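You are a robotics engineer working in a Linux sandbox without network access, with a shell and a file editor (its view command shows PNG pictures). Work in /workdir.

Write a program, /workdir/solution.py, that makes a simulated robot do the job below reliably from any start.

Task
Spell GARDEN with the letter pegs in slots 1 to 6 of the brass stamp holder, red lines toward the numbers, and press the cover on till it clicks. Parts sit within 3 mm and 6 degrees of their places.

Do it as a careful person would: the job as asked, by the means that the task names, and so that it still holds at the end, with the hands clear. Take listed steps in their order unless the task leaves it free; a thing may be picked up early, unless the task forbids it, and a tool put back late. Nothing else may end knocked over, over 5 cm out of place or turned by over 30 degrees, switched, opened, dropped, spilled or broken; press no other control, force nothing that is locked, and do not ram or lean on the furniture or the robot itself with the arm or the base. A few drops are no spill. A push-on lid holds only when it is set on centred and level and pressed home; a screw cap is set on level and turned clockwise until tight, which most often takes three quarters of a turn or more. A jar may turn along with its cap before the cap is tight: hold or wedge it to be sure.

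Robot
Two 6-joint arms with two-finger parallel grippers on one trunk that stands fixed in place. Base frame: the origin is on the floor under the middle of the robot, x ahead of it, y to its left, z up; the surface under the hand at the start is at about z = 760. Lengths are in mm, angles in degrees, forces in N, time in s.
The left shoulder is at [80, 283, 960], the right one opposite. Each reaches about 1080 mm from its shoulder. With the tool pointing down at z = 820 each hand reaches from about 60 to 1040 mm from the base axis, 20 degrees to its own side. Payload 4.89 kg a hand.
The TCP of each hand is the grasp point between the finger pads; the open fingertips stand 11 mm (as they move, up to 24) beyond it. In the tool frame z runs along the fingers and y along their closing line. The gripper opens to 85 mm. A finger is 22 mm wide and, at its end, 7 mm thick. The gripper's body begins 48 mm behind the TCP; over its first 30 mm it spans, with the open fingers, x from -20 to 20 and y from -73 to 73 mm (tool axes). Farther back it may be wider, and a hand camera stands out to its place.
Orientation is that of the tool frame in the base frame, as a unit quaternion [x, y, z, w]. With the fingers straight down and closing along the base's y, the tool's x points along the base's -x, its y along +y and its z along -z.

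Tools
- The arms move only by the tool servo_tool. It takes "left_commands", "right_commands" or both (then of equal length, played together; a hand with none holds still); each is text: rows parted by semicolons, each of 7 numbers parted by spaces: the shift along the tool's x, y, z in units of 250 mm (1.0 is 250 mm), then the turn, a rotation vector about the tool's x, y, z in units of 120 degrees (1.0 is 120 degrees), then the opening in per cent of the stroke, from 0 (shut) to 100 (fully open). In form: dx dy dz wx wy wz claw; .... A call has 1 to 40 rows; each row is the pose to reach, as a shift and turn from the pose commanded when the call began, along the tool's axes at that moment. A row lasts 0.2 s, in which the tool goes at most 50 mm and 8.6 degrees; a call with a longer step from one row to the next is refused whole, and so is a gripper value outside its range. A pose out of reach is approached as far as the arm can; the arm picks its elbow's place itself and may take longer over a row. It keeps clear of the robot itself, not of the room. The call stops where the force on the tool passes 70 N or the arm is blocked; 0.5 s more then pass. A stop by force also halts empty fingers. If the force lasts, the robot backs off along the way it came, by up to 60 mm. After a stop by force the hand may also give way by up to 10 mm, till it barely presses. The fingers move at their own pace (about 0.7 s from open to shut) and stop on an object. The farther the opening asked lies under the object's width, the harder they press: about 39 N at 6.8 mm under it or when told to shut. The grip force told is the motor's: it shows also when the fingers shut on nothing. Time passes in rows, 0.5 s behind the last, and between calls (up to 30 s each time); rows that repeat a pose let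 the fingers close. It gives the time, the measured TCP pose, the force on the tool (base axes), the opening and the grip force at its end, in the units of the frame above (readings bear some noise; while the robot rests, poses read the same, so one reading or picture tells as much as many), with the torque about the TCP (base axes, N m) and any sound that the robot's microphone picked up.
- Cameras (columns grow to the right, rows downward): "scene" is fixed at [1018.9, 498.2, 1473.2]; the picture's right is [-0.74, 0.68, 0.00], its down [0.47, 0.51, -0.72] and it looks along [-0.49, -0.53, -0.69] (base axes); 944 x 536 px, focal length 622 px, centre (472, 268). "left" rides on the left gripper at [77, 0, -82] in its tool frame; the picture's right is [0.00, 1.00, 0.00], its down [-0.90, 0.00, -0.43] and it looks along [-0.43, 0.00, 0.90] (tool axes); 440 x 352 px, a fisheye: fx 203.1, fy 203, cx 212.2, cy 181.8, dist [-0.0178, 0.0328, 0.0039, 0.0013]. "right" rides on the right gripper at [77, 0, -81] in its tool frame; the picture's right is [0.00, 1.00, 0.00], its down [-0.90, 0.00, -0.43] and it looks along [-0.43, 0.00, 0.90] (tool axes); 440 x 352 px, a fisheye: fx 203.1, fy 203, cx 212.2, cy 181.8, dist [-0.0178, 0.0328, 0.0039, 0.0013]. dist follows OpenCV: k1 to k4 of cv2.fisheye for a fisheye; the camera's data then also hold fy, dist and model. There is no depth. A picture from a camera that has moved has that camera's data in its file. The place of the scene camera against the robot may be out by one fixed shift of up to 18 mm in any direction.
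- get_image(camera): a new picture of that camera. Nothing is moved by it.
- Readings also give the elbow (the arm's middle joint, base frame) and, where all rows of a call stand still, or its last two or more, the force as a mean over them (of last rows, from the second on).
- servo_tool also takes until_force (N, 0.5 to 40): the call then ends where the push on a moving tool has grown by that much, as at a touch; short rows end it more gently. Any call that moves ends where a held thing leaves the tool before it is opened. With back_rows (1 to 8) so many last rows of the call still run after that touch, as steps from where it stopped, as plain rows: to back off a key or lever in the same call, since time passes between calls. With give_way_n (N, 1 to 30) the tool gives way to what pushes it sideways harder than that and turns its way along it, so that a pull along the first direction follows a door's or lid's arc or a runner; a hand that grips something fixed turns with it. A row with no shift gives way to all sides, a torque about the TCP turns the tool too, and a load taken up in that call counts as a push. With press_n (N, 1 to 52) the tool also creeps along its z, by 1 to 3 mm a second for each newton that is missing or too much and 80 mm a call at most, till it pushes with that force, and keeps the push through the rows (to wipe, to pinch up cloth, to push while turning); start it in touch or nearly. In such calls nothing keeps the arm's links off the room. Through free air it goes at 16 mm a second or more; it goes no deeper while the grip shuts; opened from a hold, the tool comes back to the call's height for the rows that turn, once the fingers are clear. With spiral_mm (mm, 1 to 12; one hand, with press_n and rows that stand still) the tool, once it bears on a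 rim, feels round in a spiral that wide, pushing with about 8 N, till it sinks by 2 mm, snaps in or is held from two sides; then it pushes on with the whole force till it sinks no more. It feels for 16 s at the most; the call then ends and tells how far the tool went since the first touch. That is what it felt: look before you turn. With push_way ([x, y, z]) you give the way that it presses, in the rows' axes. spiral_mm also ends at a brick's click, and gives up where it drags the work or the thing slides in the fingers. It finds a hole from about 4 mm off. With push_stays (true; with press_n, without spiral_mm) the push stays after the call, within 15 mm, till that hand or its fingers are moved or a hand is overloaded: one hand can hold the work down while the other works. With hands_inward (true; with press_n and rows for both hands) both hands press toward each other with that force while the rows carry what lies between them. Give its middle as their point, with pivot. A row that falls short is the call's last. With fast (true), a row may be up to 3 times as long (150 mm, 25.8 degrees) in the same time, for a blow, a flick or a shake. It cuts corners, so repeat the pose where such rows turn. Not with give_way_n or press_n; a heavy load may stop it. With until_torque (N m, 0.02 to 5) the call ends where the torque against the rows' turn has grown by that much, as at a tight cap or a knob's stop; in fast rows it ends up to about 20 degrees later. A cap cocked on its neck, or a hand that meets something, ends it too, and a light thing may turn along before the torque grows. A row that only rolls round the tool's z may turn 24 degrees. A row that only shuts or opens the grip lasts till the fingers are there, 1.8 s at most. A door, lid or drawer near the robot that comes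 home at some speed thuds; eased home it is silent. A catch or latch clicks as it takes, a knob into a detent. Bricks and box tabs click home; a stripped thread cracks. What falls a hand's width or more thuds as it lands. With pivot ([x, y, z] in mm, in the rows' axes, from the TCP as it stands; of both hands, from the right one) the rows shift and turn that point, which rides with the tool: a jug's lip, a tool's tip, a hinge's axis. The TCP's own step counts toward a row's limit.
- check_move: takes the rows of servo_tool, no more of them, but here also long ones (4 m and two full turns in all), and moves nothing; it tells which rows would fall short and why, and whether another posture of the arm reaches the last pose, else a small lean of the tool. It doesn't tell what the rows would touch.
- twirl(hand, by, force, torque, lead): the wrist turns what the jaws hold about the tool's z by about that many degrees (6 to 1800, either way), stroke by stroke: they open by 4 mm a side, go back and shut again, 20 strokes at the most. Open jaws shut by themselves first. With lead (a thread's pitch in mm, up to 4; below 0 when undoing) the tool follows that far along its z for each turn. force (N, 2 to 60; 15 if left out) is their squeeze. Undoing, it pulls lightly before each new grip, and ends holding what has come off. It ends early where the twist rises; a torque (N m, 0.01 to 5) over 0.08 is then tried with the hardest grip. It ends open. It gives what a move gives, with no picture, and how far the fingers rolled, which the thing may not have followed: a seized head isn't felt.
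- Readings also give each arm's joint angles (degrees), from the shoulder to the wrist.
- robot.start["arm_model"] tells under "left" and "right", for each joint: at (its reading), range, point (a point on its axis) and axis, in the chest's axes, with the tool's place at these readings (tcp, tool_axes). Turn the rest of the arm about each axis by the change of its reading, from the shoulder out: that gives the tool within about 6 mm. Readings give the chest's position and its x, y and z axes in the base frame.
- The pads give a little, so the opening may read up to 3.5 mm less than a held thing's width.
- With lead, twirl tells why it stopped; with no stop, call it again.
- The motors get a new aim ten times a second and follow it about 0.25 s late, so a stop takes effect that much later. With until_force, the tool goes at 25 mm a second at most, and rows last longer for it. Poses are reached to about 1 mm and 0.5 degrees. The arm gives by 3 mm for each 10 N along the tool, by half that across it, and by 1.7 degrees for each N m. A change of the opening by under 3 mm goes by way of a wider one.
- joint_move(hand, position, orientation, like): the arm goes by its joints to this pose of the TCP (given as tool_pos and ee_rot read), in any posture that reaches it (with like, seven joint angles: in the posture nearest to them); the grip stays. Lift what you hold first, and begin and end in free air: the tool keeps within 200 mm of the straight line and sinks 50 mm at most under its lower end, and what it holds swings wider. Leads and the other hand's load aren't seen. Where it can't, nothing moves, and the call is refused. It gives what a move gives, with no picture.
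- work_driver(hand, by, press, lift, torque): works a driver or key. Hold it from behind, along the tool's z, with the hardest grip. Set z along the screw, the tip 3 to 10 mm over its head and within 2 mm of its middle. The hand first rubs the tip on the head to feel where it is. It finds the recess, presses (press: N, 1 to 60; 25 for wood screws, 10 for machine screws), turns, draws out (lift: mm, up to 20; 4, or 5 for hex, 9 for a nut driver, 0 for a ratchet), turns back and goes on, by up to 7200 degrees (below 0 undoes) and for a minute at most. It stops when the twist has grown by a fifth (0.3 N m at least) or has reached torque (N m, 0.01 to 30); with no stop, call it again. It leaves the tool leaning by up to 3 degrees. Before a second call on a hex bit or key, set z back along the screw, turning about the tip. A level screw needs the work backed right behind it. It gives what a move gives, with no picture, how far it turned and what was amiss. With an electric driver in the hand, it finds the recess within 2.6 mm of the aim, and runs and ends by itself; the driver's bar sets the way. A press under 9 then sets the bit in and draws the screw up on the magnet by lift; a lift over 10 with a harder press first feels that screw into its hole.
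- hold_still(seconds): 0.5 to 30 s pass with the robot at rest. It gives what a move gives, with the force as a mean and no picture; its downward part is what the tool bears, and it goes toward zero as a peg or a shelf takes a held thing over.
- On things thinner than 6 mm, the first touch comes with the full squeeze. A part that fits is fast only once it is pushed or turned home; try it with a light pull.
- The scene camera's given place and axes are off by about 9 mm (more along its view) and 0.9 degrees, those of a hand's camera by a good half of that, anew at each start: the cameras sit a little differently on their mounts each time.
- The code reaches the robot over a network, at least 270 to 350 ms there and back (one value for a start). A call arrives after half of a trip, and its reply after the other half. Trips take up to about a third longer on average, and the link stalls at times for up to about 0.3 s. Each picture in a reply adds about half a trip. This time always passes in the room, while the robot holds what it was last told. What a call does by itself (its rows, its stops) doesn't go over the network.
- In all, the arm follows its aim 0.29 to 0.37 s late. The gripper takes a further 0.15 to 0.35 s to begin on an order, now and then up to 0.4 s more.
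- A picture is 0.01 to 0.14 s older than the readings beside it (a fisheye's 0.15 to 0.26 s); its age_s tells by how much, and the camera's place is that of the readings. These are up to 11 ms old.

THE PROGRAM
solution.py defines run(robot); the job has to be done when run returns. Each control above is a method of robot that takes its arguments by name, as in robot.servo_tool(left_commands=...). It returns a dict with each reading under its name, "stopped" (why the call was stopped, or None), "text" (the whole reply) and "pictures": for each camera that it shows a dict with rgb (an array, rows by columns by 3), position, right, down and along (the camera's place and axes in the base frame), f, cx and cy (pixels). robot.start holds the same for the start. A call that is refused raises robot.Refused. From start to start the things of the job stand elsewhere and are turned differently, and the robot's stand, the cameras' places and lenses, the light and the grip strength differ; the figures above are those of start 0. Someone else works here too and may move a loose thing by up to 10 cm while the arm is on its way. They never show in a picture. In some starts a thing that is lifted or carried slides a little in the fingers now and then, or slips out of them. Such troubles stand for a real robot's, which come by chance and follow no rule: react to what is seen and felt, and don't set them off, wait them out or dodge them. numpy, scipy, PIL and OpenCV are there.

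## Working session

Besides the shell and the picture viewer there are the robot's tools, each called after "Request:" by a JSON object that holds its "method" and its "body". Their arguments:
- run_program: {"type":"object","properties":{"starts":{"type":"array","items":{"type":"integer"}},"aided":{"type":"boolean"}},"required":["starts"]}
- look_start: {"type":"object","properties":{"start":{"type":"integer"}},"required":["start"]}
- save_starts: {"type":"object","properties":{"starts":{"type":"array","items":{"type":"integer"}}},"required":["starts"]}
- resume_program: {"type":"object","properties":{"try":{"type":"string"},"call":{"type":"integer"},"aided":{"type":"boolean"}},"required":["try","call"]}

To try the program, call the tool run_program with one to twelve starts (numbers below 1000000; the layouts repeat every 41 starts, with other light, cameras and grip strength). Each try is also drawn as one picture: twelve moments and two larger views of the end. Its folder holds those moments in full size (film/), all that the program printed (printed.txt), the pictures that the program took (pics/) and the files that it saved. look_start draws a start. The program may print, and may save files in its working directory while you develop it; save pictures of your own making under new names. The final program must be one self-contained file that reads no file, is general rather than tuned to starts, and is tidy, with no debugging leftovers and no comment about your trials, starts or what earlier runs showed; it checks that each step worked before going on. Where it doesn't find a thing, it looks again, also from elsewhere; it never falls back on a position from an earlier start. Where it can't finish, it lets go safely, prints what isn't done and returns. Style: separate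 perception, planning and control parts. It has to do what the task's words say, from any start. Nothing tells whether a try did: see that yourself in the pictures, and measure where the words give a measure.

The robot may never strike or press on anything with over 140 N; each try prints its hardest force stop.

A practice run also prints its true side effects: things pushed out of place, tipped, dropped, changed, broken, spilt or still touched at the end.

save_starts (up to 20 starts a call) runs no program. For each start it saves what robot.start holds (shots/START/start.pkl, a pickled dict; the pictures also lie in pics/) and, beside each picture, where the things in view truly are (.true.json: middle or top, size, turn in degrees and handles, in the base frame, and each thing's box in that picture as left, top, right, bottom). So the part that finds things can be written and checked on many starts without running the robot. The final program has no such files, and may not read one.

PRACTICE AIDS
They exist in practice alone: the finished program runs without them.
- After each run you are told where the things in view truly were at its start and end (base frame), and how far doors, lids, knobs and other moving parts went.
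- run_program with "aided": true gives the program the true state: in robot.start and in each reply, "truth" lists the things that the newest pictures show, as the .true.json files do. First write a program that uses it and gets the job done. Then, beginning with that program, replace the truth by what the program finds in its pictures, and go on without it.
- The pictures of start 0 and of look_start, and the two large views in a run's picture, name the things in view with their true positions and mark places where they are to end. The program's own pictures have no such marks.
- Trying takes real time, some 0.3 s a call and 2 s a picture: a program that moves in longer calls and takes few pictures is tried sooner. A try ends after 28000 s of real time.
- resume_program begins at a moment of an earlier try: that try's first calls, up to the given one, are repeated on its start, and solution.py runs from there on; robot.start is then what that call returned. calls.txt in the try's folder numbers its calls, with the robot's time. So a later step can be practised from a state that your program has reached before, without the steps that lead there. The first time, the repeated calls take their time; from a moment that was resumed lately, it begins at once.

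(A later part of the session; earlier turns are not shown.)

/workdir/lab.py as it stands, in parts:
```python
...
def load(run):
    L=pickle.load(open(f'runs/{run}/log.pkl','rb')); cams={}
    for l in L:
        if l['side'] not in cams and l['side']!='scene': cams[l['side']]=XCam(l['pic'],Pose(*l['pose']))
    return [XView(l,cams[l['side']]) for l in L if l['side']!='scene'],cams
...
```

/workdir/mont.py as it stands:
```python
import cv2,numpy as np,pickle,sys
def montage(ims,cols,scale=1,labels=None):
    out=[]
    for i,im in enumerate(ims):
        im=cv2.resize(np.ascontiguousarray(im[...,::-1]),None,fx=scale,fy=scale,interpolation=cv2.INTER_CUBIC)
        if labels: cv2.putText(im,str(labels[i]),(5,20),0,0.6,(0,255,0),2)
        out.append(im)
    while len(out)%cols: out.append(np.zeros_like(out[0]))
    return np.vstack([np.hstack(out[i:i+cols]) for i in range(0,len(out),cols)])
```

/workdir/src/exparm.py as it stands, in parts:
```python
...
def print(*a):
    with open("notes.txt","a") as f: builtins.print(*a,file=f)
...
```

View /workdir/tmp/a.png

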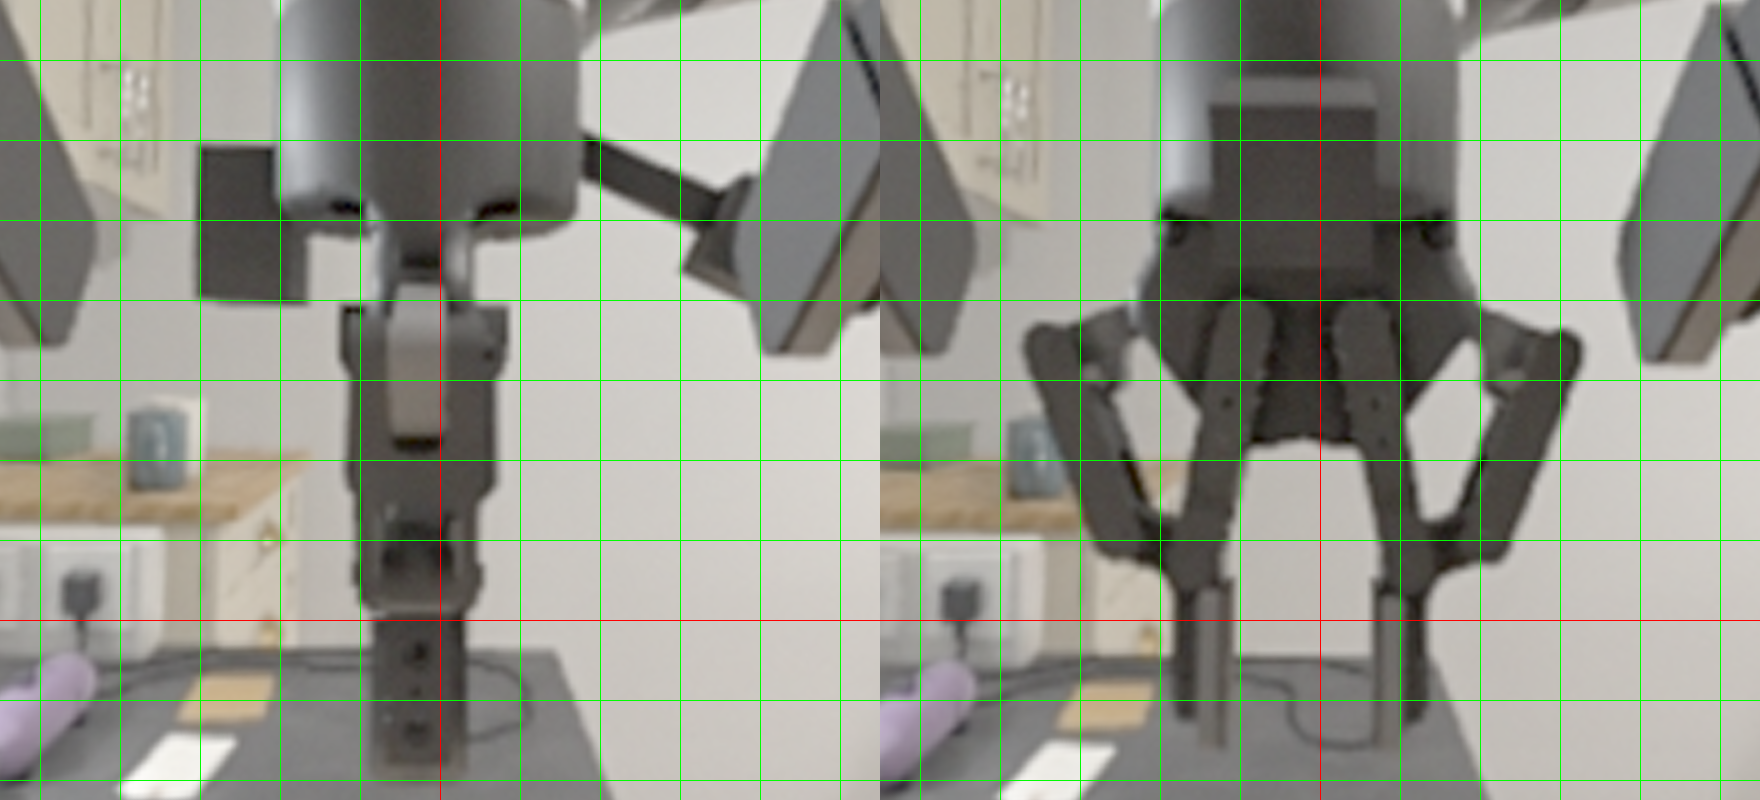

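```bash
cd /workdir && ls -la . src runs && cat src/kin.py && cat src/exparm.py
```

```text
.:
total 84
drwxr-xr-x  8 agent agent 4096 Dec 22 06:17 .
drwxr-xr-x 22 root  root  4096 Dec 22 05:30 ..
-rw-r--r--  1 agent agent  409 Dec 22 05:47 crop.py
-rw-r--r--  1 agent agent 2075 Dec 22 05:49 explib.py
-rw-r--r--  1 agent agent 1928 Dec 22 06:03 lab.py
-rw-r--r--  1 agent agent  469 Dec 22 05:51 mont.py
drwxr-xr-x  2 agent agent 4096 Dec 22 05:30 pics
drwxr-xr-x 11 agent agent 4096 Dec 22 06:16 runs
drwxr-xr-x 46 agent agent 4096 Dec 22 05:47 shots
-rw-r--r--  1 agent agent 7856 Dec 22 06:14 solution.py
drwxr-xr-x  2 agent agent 4096 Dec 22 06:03 src
drwxr-xr-x  3 agent agent 4096 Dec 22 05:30 start0
-rw-r--r--  1 agent agent  816 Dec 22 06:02 t1.py
-rw-r--r--  1 agent agent 2717 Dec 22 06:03 t2.py
-rw-r--r--  1 agent agent  325 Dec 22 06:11 t3.py
-rw-r--r--  1 agent agent  731 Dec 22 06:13 t4.py
-rw-r--r--  1 agent agent  551 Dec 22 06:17 t5.py
drwxr-xr-x  2 agent agent 4096 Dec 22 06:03 tmp
-rw-r--r--  1 agent agent  200 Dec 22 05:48 truth.py
-rw-r--r--  1 agent agent 1061 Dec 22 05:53 vis0.py

runs:
total 44
drwxr-xr-x 11 agent agent 4096 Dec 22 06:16 .
drwxr-xr-x  8 agent agent 4096 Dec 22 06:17 ..
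drwxr-xr-x  3 agent agent 4096 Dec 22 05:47 004_start10
drwxr-xr-x  4 agent agent 4096 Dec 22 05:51 005_start0
drwxr-xr-x  4 agent agent 4096 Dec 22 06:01 006_start0
drwxr-xr-x  4 agent agent 4096 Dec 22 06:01 006_start13
drwxr-xr-x  4 agent agent 4096 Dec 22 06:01 006_start22
drwxr-xr-x  4 agent agent 4096 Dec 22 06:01 006_start36
drwxr-xr-x  4 agent agent 4096 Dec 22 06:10 007_start1
drwxr-xr-x  4 agent agent 4096 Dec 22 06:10 007_start7
drwxr-xr-x  4 agent agent 4096 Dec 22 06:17 008_start3

src:
total 16
drwxr-xr-x 2 agent agent 4096 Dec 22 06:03 .
drwxr-xr-x 8 agent agent 4096 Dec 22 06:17 ..
-rw-r--r-- 1 agent agent 2906 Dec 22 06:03 exparm.py
-rw-r--r-- 1 agent agent 3851 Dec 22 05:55 kin.py
import cv2
import numpy as np
from scipy.spatial.transform import Rotation

UP = np.array([0.0, 0.0, 1.0])
DOWN = np.diag([-1.0, 1.0, -1.0])


def rot(vector):
    return cv2.Rodrigues(np.radians(np.asarray(vector, float)))[0]


def rot_z(angle):
    return rot([0, 0, angle])


def turn_of(R):
    return Rotation.from_matrix(R).as_rotvec(degrees=True)


def unit(v):
    return v / np.linalg.norm(v, axis=-1, keepdims=True)


def wrap(angle):
    return (angle + 180.0) % 360.0 - 180.0


class Pose:
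    def __init__(self, p, R=None):
        self.p = np.array(p, float)
        self.R = np.eye(3) if R is None else np.array(R, float)

    def __matmul__(self, other):
        return Pose(self.R @ other.p + self.p, self.R @ other.R)

    def __call__(self, points):
        return np.asarray(points, float) @ self.R.T + self.p

    def inv(self):
        return Pose(-self.R.T @ self.p, self.R.T)

    def shifted(self, shift):
        return Pose(self.p + shift, self.R)

    def at_height(self, z):
        return Pose([self.p[0], self.p[1], z], self.R)

    def nudged(self, step):
        return Pose(self.p + step[:3], rot(step[3:]) @ self.R)

    @property
    def yaw(self):
        return np.degrees(np.arctan2(self.R[1, 0], self.R[0, 0]))


def tool_turn(yaw, tilt=0.0):
    return rot_z(yaw) @ rot([0, tilt, 0]) @ DOWN


def lean_and_yaw(R):
    axis = np.cross(-UP, R[:, 2])
    size = np.linalg.norm(axis)
    lean = axis / max(size, 1e-9) * np.degrees(np.arctan2(size, -R[2, 2]))
    return lean, Pose(np.zeros(3), rot(-lean) @ R @ DOWN).yaw


def line(a, b, long_way=False, step=45.0, turn_step=8.0):
    (lean_a, yaw_a), (lean_b, yaw_b) = lean_and_yaw(a.R), lean_and_yaw(b.R)
    spin = wrap(yaw_b - yaw_a)
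    if long_way:
        spin -= 360.0 * np.sign(spin)
    turn = abs(spin) + np.linalg.norm(lean_b - lean_a)
    n = int(np.ceil(max(np.linalg.norm(b.p - a.p) / step, turn / turn_step, 1)))
    return [Pose(a.p + t * (b.p - a.p), rot(lean_a + t * (lean_b - lean_a)) @ tool_turn(yaw_a + t * spin))
            for t in np.arange(1, n + 1) / n]


class Kinematics:
    def __init__(self, start, side):
        model = start["arm_model"][side]
        chest = Pose(start["chest position"], np.transpose(start["chest axes"]))
        self.used = [i for i, (low, high) in enumerate(model["range"]) if high > low]
        self.zero = np.array(model["at"])[self.used]
        self.limits = np.array(model["range"])[self.used]
        self.points = chest(np.array(model["point"])[self.used])
        self.axes = unit(np.array(model["axis"])[self.used] @ chest.R.T)
        self.tool = chest @ Pose(model["tcp"], np.transpose(model["tool_axes"]))

    def forward(self, q):
        link, points, axes = Pose(np.zeros(3)), [], []
        for point, axis, angle in zip(self.points, self.axes, q - self.zero):
            points.append(link.R @ point + link.p)
            axes.append(link.R @ axis)
            R = rot(axis * angle)
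            link = link @ Pose(point - R @ point, R)
        return link @ self.tool, np.array(points), np.array(axes)

    def solve(self, goal, q):
        for _ in range(25):
            tool, points, axes = self.forward(q)
            error = np.r_[goal.p - tool.p, 300.0 * np.radians(turn_of(goal.R @ tool.R.T))]
            if np.linalg.norm(error) < 0.5:
                return q
            J = np.hstack([np.cross(axes, tool.p - points), 300.0 * axes]).T
            step = np.degrees(np.linalg.solve(J.T @ J + 25.0 * np.eye(len(q)), J.T @ error))
            q = q + step / max(1.0, np.abs(step).max() / 20.0)
        return None

    def follow(self, poses, q, margin=2.0):
        for pose in poses:
            q = self.solve(pose, q)
            if q is None or np.any(q < self.limits[:, 0] + margin) or np.any(q > self.limits[:, 1] - margin):
                return None
        return q
import pickle, os, re, json, time
LOG=[]
import builtins
def print(*a):
    with open("notes.txt","a") as f: builtins.print(*a,file=f)
def my_truth():
    s=int(re.search(r'start(\d+)',os.getcwd()).group(1))%41
    T={}
    for c in ['scene','left','right']:
        for t in json.load(open(f'/workdir/shots/{s}/pics/000_{c}.true.json'))['things']: T.setdefault(t['name'],t)
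    return T
class XArm:
    def __init__(s,robot,side):
        s.robot=robot; s.side=side; s.last=robot.start; s.open=100; s.kin=Kinematics(robot.start,side)
        pic=robot.start['pictures'][side]
        s.mount=s.pose.inv()@Pose(pic['position'],np.array([pic['right'],pic['down'],pic['along']]).T)
    @property
    def pose(s): return Pose(s.last[s.side+'_tool_pos'],Rotation.from_quat(s.last[s.side+'_ee_rot']).as_matrix())
    @property
    def q(s): return np.array(s.last[s.side+'_joint angles'])[s.kin.used]
    def path(s,goal,**kw):
        for lw in (False,True):
            P=line(s.pose,goal,lw,**kw)
            if s.kin.follow(P,s.q) is not None: return P
    def play(s,P,hold=0,**kw):
        while P:
            part,P=P[:19],P[19:]
            if not P: part=part+[part[-1]]*hold
            inv=s.pose.inv(); rows=[]
            for p in part:
                d=inv@p; rows.append(np.r_[d.p/250,turn_of(d.R)/120,s.open])
            t=time.time()
            r=s.robot.servo_tool(**{s.side+'_commands':'; '.join(' '.join(f'{v:.6f}' for v in row) for row in rows)},**kw)
            s.last=r; m=s.pose
            print(s.side,'n',len(rows),'t',r['time'],'p',m.p,'err',np.round(m.p-part[-1].p,2),np.round(turn_of(m.R@part[-1].R.T),2),'F',r[s.side+'_contact_force'],'w',r[s.side+'_grip_width'],r[s.side+'_finger_force'],'stop',r['stopped'],'real %.1f'%(time.time()-t))
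            if r['stopped'] or kw: print('   >>',[l for l in r['text'].split('\n') if not re.match('left|right|chest|time',l)])
            if r['stopped']: break
        return r
    def go(s,goal=None,open=None,hold=0,step=45,**kw):
        if open is not None: s.open=open/0.85
        P=s.path(goal or s.pose,step=step)
        if P is None: print('NO PATH',goal.p); return None
        return s.play(P,hold,**kw)
    def snap(s,tag='',cam=None):
        t=time.time(); cam=cam or s.side
        r=s.robot.get_image(camera=cam); pic=r['pictures'][cam]
        LOG.append(dict(tag=tag,side=cam,pic=pic,pose=(s.pose.p,s.pose.R),truth=r.get('truth'),width=s.last[s.side+'_grip_width']))
        print('  snap',tag,'real %.1f'%(time.time()-t),'drift',np.round(np.array(pic['position'])-(s.pose@s.mount).p,2) if cam==s.side else '')
        return r
    def look(s,target,dist,yaw=0,tilt=0,off=0):
        R=tool_turn(yaw,tilt)
        ray=s.mount.R@np.array([0,np.sin(np.radians(off)),np.cos(np.radians(off))])
        return s.go(Pose(np.array(target)-R@(s.mount.p+ray*dist),R),hold=2)
def save(): pickle.dump(LOG,open('log.pkl','wb'))
```

```bash
cd /workdir && cat lab.py && cat truth.py && cat t2.py && cat solution.py | tail -80
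```

```text
"""offline helpers"""
import sys,pickle; sys.path.insert(0,'src')
from kin import *
from truth import start_truth
from mont import montage
from scipy.optimize import least_squares
np.set_printoptions(precision=2,suppress=True,linewidth=160)
def pic_pose(pic):
    u,_,vt=np.linalg.svd(np.array([pic['right'],pic['down'],pic['along']]).T); return Pose(pic['position'],u@vt)
class XCam:
    def __init__(s,pic,tool):
        s.mount=tool.inv()@pic_pose(pic); s.f=np.array([pic['f'],pic['fy']]); s.c=np.array([pic['cx'],pic['cy']]); s.k=pic['dist']
    def pixels(s,q):
        r=np.hypot(q[...,0],q[...,1])+1e-9; t=np.arctan2(r,q[...,2]); t2=t*t
        d=t*(1+t2*(s.k[0]+t2*(s.k[1]+t2*(s.k[2]+t2*s.k[3]))))
        return q[...,:2]*(d/r)[...,None]*s.f+s.c
class XView:
    def __init__(s,l,cam):
        s.cam=cam; s.tool=Pose(*l['pose']); s.rgb=l['pic']['rgb'].astype(np.float32); s.tag=l['tag']; s.side=l['side']; s.grey=s.rgb.mean(2)
    @property
    def eye(s): return s.tool@s.cam.mount
    def project(s,P,mount=None):
        e=s.tool@(mount or s.cam.mount); return s.cam.pixels((P-e.p)@e.R)
    def flat(s,pose,w,h,res,img=None):
        u=(np.arange(int(w*res))+.5)/res-w/2; v=-((np.arange(int(h*res))+.5)/res-h/2)
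        P=pose.p+u[None,:,None]*pose.R[:,0]+v[:,None,None]*pose.R[:,1]
        m=s.project(P).astype(np.float32)
        return cv2.remap(s.rgb if img is None else img,m[...,0],m[...,1],cv2.INTER_CUBIC)
def sample(img,uv):
    sh=uv.shape[:-1]; uv=uv.reshape(sh[0],-1,2).astype(np.float32)
    return cv2.remap(img,uv[...,0],uv[...,1],cv2.INTER_LINEAR).reshape(sh+img.shape[2:])
def load(run):
    L=pickle.load(open(f'runs/{run}/log.pkl','rb')); cams={}
    for l in L:
        if l['side'] not in cams and l['side']!='scene': cams[l['side']]=XCam(l['pic'],Pose(*l['pose']))
    return [XView(l,cams[l['side']]) for l in L if l['side']!='scene'],cams
def u8(a): return np.clip(a,0,255).astype(np.uint8)
import json
def start_truth(s):
    T={}
    for c in ['scene','left','right']:
        for t in json.load(open(f'shots/{s}/pics/000_{c}.true.json'))['things']: T.setdefault(t['name'],t)
    return T
from lab import *
def model(d):
    L,Wp,Wm,pitch,sx,sy,zs=d   # origin: slot row centre, top face
    P=[];N=[]
    def seg(a,b,n,k):
        for t in (np.arange(k)+.5)/k: P.append(np.array(a)*(1-t)+np.array(b)*t); N.append(n)
    seg([-84,Wp,0],[84,Wp,0],[0,1,0],30); seg([-84,-Wm,0],[84,-Wm,0],[0,-1,0],30)
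    for s in(-1,1): seg([s*L,-26,0],[s*L,17,0],[s,0,0],12)
    for i in range(6):
        c=(i-2.5)*pitch
        for s in (-1,1):
            seg([c+s*sx,-8,zs],[c+s*sx,8,zs],[-s,0,0],4); seg([c-6,s*sy,zs],[c+6,s*sy,zs],[0,-s,0],4)
    return np.array(P),np.array(N,float)
def measure(v,P,N,reach):
    uv=v.project(P); T=np.cross(N,UP); t=unit(v.project(P+T)-uv); n=np.c_[-t[:,1],t[:,0]]
    n*=np.sign(np.sum(n*(v.project(P+N)-uv),1))[:,None]
    s=np.arange(-reach,reach+.01,.25)
    pts=uv[:,None]+s[None,:,None]*n[:,None]
    g=v.grey**1.5
    pr=sample(g,pts-.5*n[:,None])-sample(g,pts+.5*n[:,None])
    k=pr.argmax(1); ok=(k>0)&(k<len(s)-1)&(pr.max(1)>50)&(uv[:,1]>4)&(uv[:,1]<215)
    w=np.clip(pr-0.6*pr.max(1,keepdims=True),0,None)*(np.abs(s[None]-s[k][:,None])<1.6); off=(w*s).sum(1)/(w.sum(1)+1e-9)
    return uv+off[:,None]*n,n,ok
out={}
for s in [0,13,22,36]:
    V,cams=load(f'006_start{s}'); T=start_truth(s)['stamp holder']
    if s==13: T['centre']=[566,92,777]
    for side in cams:
        W=[v for v in V if v.side==side and v.tag[0]=='h']
        H0=Pose(T['centre'],rot_z(T['yaw'])).at_height(775)@Pose([0,4,0])
        d0=np.array([88,21,29,22,9.5,11.5,-1.])
        # per-view coarse shift
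        P,N=model(d0); x=np.zeros(17); M0=cams[side].mount
        def unpack(x): return M0.nudged(x[:6]),H0.nudged(np.r_[x[6:9],0,0,x[9]]),d0+x[10:]
        own=[]
        for v in W:
            best=max(((np.minimum(sample(v.grey,v.project(H0.shifted([dx,dy,0])(P-N))[None])-sample(v.grey,v.project(H0.shifted([dx,dy,0])(P+N))[None]),40).sum(),dx,dy) for dx in range(-12,13) for dy in range(-12,13)))
            own.append(H0.shifted([best[1],best[2],0]))
        for it,reach in enumerate([4,3,2.5,2,2]):
            M,H,d=unpack(x); cams[side].mount=M; P,N=model(d)
            ms=[measure(v,(own[i] if it==0 else H)(P),N@H.R.T,reach) for i,v in enumerate(W)]
            def f(x):
                M,H,d=unpack(x); P=H(model(d)[0])
                return np.concatenate([np.sum((v.project(P,M)-uv)*n,1)[ok] for v,(uv,n,ok) in zip(W,ms)]+[x[:3]/5,x[3:6]/.5,[(d[0]-88)*0,(d[3]-22)*0,(d[1]-21)*5]])
            o=least_squares(f,x,loss='cauchy',f_scale=.5); x=o.x
        M,H,d=unpack(x); cams[side].mount=M; out[s,side]=M.p,M.R
        print(s,side,'mount',x[:6],'H',x[6:10],'z',H.p[2].round(2),'d',d,'rms',np.median(np.abs(o.fun)).round(2))
pickle.dump(out,open('tmp/mounts.pkl','wb'))
    def follow(self, poses, q, margin=2.0):
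        for pose in poses:
            q = self.solve(pose, q)
            if q is None or np.any(q < self.limits[:, 0] + margin) or np.any(q > self.limits[:, 1] - margin):
                return None
        return q
import pickle, os, re, json, time
LOG=[]
import builtins
def print(*a):
    with open("notes.txt","a") as f: builtins.print(*a,file=f)
def my_truth():
    s=int(re.search(r'start(\d+)',os.getcwd()).group(1))%41
    T={}
    for c in ['scene','left','right']:
        for t in json.load(open(f'/workdir/shots/{s}/pics/000_{c}.true.json'))['things']: T.setdefault(t['name'],t)
    return T
class XArm:
    def __init__(s,robot,side):
        s.robot=robot; s.side=side; s.last=robot.start; s.open=100; s.kin=Kinematics(robot.start,side)
        pic=robot.start['pictures'][side]
        s.mount=s.pose.inv()@Pose(pic['position'],np.array([pic['right'],pic['down'],pic['along']]).T)
    @property
    def pose(s): return Pose(s.last[s.side+'_tool_pos'],Rotation.from_quat(s.last[s.side+'_ee_rot']).as_matrix())
    @property
    def q(s): return np.array(s.last[s.side+'_joint angles'])[s.kin.used]
    def path(s,goal,**kw):
        for lw in (False,True):
            P=line(s.pose,goal,lw,**kw)
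            if s.kin.follow(P,s.q) is not None: return P
    def play(s,P,hold=0,**kw):
        while P:
            part,P=P[:19],P[19:]
            if not P: part=part+[part[-1]]*hold
            inv=s.pose.inv(); rows=[]
            for p in part:
                d=inv@p; rows.append(np.r_[d.p/250,turn_of(d.R)/120,s.open])
            t=time.time()
            r=s.robot.servo_tool(**{s.side+'_commands':'; '.join(' '.join(f'{v:.6f}' for v in row) for row in rows)},**kw)
            s.last=r; m=s.pose
            print(s.side,'n',len(rows),'t',r['time'],'p',m.p,'err',np.round(m.p-part[-1].p,2),np.round(turn_of(m.R@part[-1].R.T),2),'F',r[s.side+'_contact_force'],'w',r[s.side+'_grip_width'],r[s.side+'_finger_force'],'stop',r['stopped'],'real %.1f'%(time.time()-t))
            if r['stopped'] or kw: print('   >>',[l for l in r['text'].split('\n') if not re.match('left|right|chest|time',l)])
            if r['stopped']: break
        return r
    def go(s,goal=None,open=None,hold=0,step=45,**kw):
        if open is not None: s.open=open/0.85
        P=s.path(goal or s.pose,step=step)
        if P is None: print('NO PATH',goal.p); return None
        return s.play(P,hold,**kw)
    def snap(s,tag='',cam=None):
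        t=time.time(); cam=cam or s.side
        r=s.robot.get_image(camera=cam); pic=r['pictures'][cam]
        LOG.append(dict(tag=tag,side=cam,pic=pic,pose=(s.pose.p,s.pose.R),truth=r.get('truth'),width=s.last[s.side+'_grip_width']))
        print('  snap',tag,'real %.1f'%(time.time()-t),'drift',np.round(np.array(pic['position'])-(s.pose@s.mount).p,2) if cam==s.side else '')
        return r
    def look(s,target,dist,yaw=0,tilt=0,off=0):
        R=tool_turn(yaw,tilt)
        ray=s.mount.R@np.array([0,np.sin(np.radians(off)),np.cos(np.radians(off))])
        return s.go(Pose(np.array(target)-R@(s.mount.p+ray*dist),R),hold=2)
def save(): pickle.dump(LOG,open('log.pkl','wb'))
np.set_printoptions(precision=2,suppress=True)
def run(robot):
    R=XArm(robot,'right'); L=XArm(robot,'left')
    out=[]
    def step(v,tag,n=1):
        r=robot.servo_tool(right_commands=';'.join([' '.join(f'{x:.6f}' for x in np.r_[np.array(v[:3])/250,np.array(v[3:])/120,40])]*n))
        R.last=r; print(tag,R.pose.p,turn_of(R.pose.R@DOWN),r['right_joint angles'])
    R.go(Pose([620,-150,900],DOWN),open=34,hold=2)
    for k in range(14): step([0.3,0,0,0,0,0],'x')
    for k in range(6): step([-0.3,0,0,0,0,0],'-x')
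    for k in range(10): step([0,0.3,0,0,0,0],'y')
    for k in range(8): step([0,0,0,0,0,.15],'rz')
    for k in range(8): step([0,0,3,0,0,0],'z')
    for k in range(4): step([0,0,24*(-1)**(k+1),0,0,0],'Z')
    # pictures of the right gripper from the left camera
    R.go(Pose([600,-100,1000],tool_turn(90)))
    L.look([600,-100,1030],230,-90,-55); L.snap('front')
    R.go(Pose([600,-100,1000],tool_turn(0))); L.snap('side'); LOG[-1]['other']=(R.pose.p,R.pose.R)
    R.go(Pose([600,-100,1000],tool_turn(-90))); L.snap('back'); LOG[-1]['other']=(R.pose.p,R.pose.R)
    save()
```

View /workdir/start0/pics/000_scene.png

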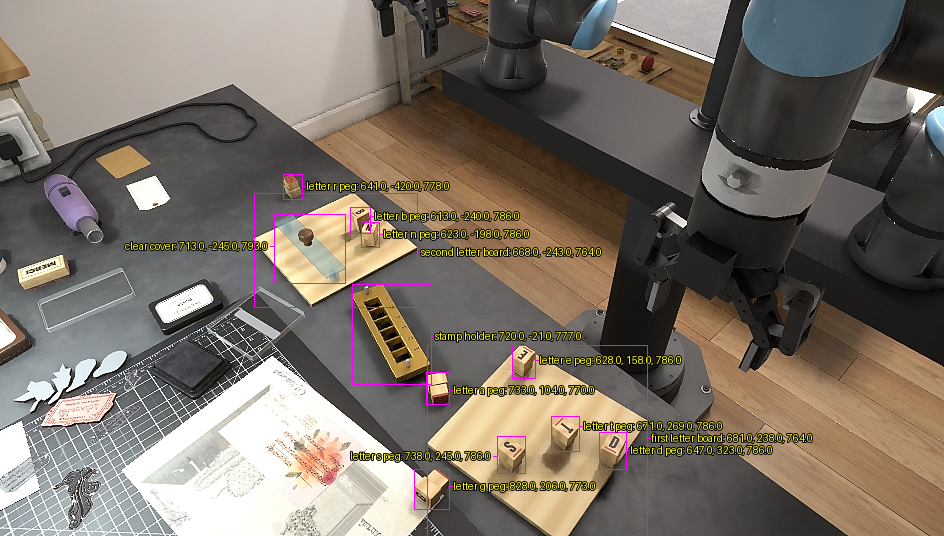

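```bash
cd /workdir && cat mont.py t1.py t3.py t4.py; ls tmp runs/005_start0 runs/005_start0/pics runs/006_start0; python -c "
import json
for t in json.load(open('shots/0/pics/000_scene.true.json'))['things']: print(t)
"
```

```text
import cv2,numpy as np,pickle,sys
def montage(ims,cols,scale=1,labels=None):
    out=[]
    for i,im in enumerate(ims):
        im=cv2.resize(np.ascontiguousarray(im[...,::-1]),None,fx=scale,fy=scale,interpolation=cv2.INTER_CUBIC)
        if labels: cv2.putText(im,str(labels[i]),(5,20),0,0.6,(0,255,0),2)
        out.append(im)
    while len(out)%cols: out.append(np.zeros_like(out[0]))
    return np.vstack([np.hstack(out[i:i+cols]) for i in range(0,len(out),cols)])
import sys; sys.path.insert(0,'src')
from kin import *; import pickle
from scipy.optimize import least_squares
np.set_printoptions(precision=2,suppress=True)
for s in [0,13,22,36]:
    L=pickle.load(open(f'runs/006_start{s}/log.pkl','rb'))
    for side in ['left','right']:
        D=[(Pose(*l['pose']),Pose(l['pic']['position'],np.array([l['pic']['right'],l['pic']['down'],l['pic']['along']]).T)) for l in L if l['side']==side]
        M0=D[0][0].inv()@D[0][1]
        def f(x):
            M=M0.nudged(x[:6]); r=[]
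            for t,c in D:
                m=t.nudged(x[6:])@M
                r+=list(m.p-c.p)+list(turn_of(m.R@c.R.T)*2)
            return np.array(r)
        o=least_squares(f,np.zeros(12)); M=M0.nudged(o.x[:6])
        print(s,side,M.p,turn_of(M.R),'b',o.x[6:],'res',o.fun.reshape(-1,6).std(0))
from lab import *
V,cams=load('007_start7'); V={v.tag:v for v in V}
ims=[u8(V[t].rgb[y0:y0+120,x0:x0+160]) for t,x0,y0 in [('gnear',130,150),('gheld',130,170),('dheld',130,170),('rheld',130,170),('gin',130,170),('chover',140,120),('cnear',70,150),('clift',70,150),('eover',130,20)]]
cv2.imwrite('tmp/a.png',montage(ims,3,4))
from lab import *
# letter close-ups rectified with calibrated mounts from survey runs
M=pickle.load(open('tmp/mounts.pkl','rb'))
ims=[];lab=[]
for s in [0,22,36,13]:
    V,cams=load(f'006_start{s}'); T=start_truth(s)
    for side in cams: cams[side].mount=Pose(*M[s,side])
    for c in 'gardenstb':
        t=T[f'letter {c} peg']
        if t['tilt']: ims.append(np.zeros((272,232,3),np.uint8)); continue
        P=Pose(t['centre'],rot_z(t['yaw'])).at_height(t['foot_top_z'][1])
        def q(v):
            uv=v.project(P.p); d=v.eye.p-P.p
            return (d[2]/np.linalg.norm(d)**2) if 15<uv[1]<205 and 40<uv[0]<400 else 0
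        v=max(V,key=q); ims.append(u8(v.flat(P,29,34,8)))
cv2.imwrite('tmp/a.png',montage(ims,9,.9))
runs/005_start0:
calls.txt
film
film.png
log.pkl
pics
printed.txt
solution.py

runs/005_start0/pics:
000_left.json
000_left.png
000_right.json
000_right.png
000_scene.json
000_scene.png
002_right.json
002_right.png
005_right.json
005_right.png
007_right.json
007_right.png
010_right.json
010_right.png
012_right.json
012_right.png
015_right.json
015_right.png
017_right.json
017_right.png
020_right.json
020_right.png
022_right.json
022_right.png
025_right.json
025_right.png
027_left.json
027_left.png
030_left.json
030_left.png
032_left.json
032_left.png
035_left.json
035_left.png

runs/006_start0:
calls.txt
film
film.png
log.pkl
pics
printed.txt
solution.py

tmp:
a.png
b.png
m0.png
m1.png
mounts.pkl
{'name': 'stamp holder', 'centre': [720.0, -21.0, 777.0], 'size': [176.0, 50.0, 35.0], 'yaw': -105.0, 'tilt': 0, 'foot_top_z': [760.0, 795.0], 'box': [352, 284, 431, 384]}
{'name': 'letter g peg', 'centre': [828.0, 206.0, 773.0], 'size': [21.0, 26.0, 37.0], 'yaw': -172.0, 'tilt': 81, 'foot_top_z': [760.0, 786.0], 'box': [414, 469, 449, 509]}
{'name': 'letter a peg', 'centre': [733.0, 104.0, 770.0], 'size': [21.0, 26.0, 37.0], 'yaw': 60.0, 'tilt': 90, 'foot_top_z': [760.0, 781.0], 'box': [426, 372, 449, 404]}
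{'name': 'letter r peg', 'centre': [641.0, -420.0, 778.0], 'size': [21.0, 26.0, 37.0], 'yaw': 174.0, 'tilt': 180, 'foot_top_z': [760.0, 797.0], 'box': [283, 174, 302, 199]}
{'name': 'letter d peg', 'centre': [647.0, 323.0, 786.0], 'size': [21.0, 26.0, 37.0], 'yaw': 104.0, 'tilt': 0, 'foot_top_z': [768.0, 805.0], 'box': [599, 432, 626, 469]}
{'name': 'letter e peg', 'centre': [628.0, 158.0, 786.0], 'size': [21.0, 26.0, 37.0], 'yaw': -81.0, 'tilt': 0, 'foot_top_z': [768.0, 805.0], 'box': [512, 345, 535, 378]}
{'name': 'letter n peg', 'centre': [623.0, -198.0, 786.0], 'size': [21.0, 26.0, 37.0], 'yaw': -52.0, 'tilt': 0, 'foot_top_z': [768.0, 805.0], 'box': [361, 222, 379, 247]}
{'name': 'clear cover', 'centre': [713.0, -245.0, 793.0], 'size': [174.0, 34.0, 50.0], 'yaw': -93.0, 'tilt': 0, 'foot_top_z': [768.0, 818.0], 'box': [274, 214, 345, 283]}
{'name': 'letter t peg', 'centre': [671.0, 269.0, 786.0], 'size': [21.0, 26.0, 37.0], 'yaw': 3.0, 'tilt': 0, 'foot_top_z': [768.0, 805.0], 'box': [551, 416, 579, 451]}
{'name': 'letter s peg', 'centre': [738.0, 245.0, 786.0], 'size': [21.0, 26.0, 37.0], 'yaw': -176.0, 'tilt': 0, 'foot_top_z': [768.0, 805.0], 'box': [497, 436, 525, 473]}
{'name': 'first letter board', 'centre': [681.0, 238.0, 764.0], 'size': [200.0, 200.0, 8.0], 'yaw': -81.0, 'tilt': 0, 'foot_top_z': [760.0, 768.0], 'box': [427, 345, 647, 536]}
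{'name': 'letter b peg', 'centre': [613.0, -240.0, 786.0], 'size': [21.0, 26.0, 37.0], 'yaw': 90.0, 'tilt': 0, 'foot_top_z': [768.0, 805.0], 'box': [350, 207, 370, 233]}
{'name': 'second letter board', 'centre': [668.0, -243.0, 764.0], 'size': [200.0, 200.0, 8.0], 'yaw': -93.0, 'tilt': 0, 'foot_top_z': [760.0, 768.0], 'box': [254, 193, 417, 307]}
```

```bash
cd /workdir && python -c "
from mont import *
import glob
fs=sorted(glob.glob('runs/005_start0/pics/0*_[lr]*.png'))[2:]
print(fs)
ims=[cv2.imread(f)[...,::-1][:260] for f in fs]
cv2.imwrite('tmp/a.png',montage(ims[:8],2,2,[f[-14:] for f in fs[:8]]))
cv2.imwrite('tmp/b.png',montage(ims[8:],2,2,[f[-14:] for f in fs[8:]]))
"
```

```text
['runs/005_start0/pics/002_right.png', 'runs/005_start0/pics/005_right.png', 'runs/005_start0/pics/007_right.png', 'runs/005_start0/pics/010_right.png', 'runs/005_start0/pics/012_right.png', 'runs/005_start0/pics/015_right.png', 'runs/005_start0/pics/017_right.png', 'runs/005_start0/pics/020_right.png', 'runs/005_start0/pics/022_right.png', 'runs/005_start0/pics/025_right.png', 'runs/005_start0/pics/027_left.png', 'runs/005_start0/pics/030_left.png', 'runs/005_start0/pics/032_left.png', 'runs/005_start0/pics/035_left.png']
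```

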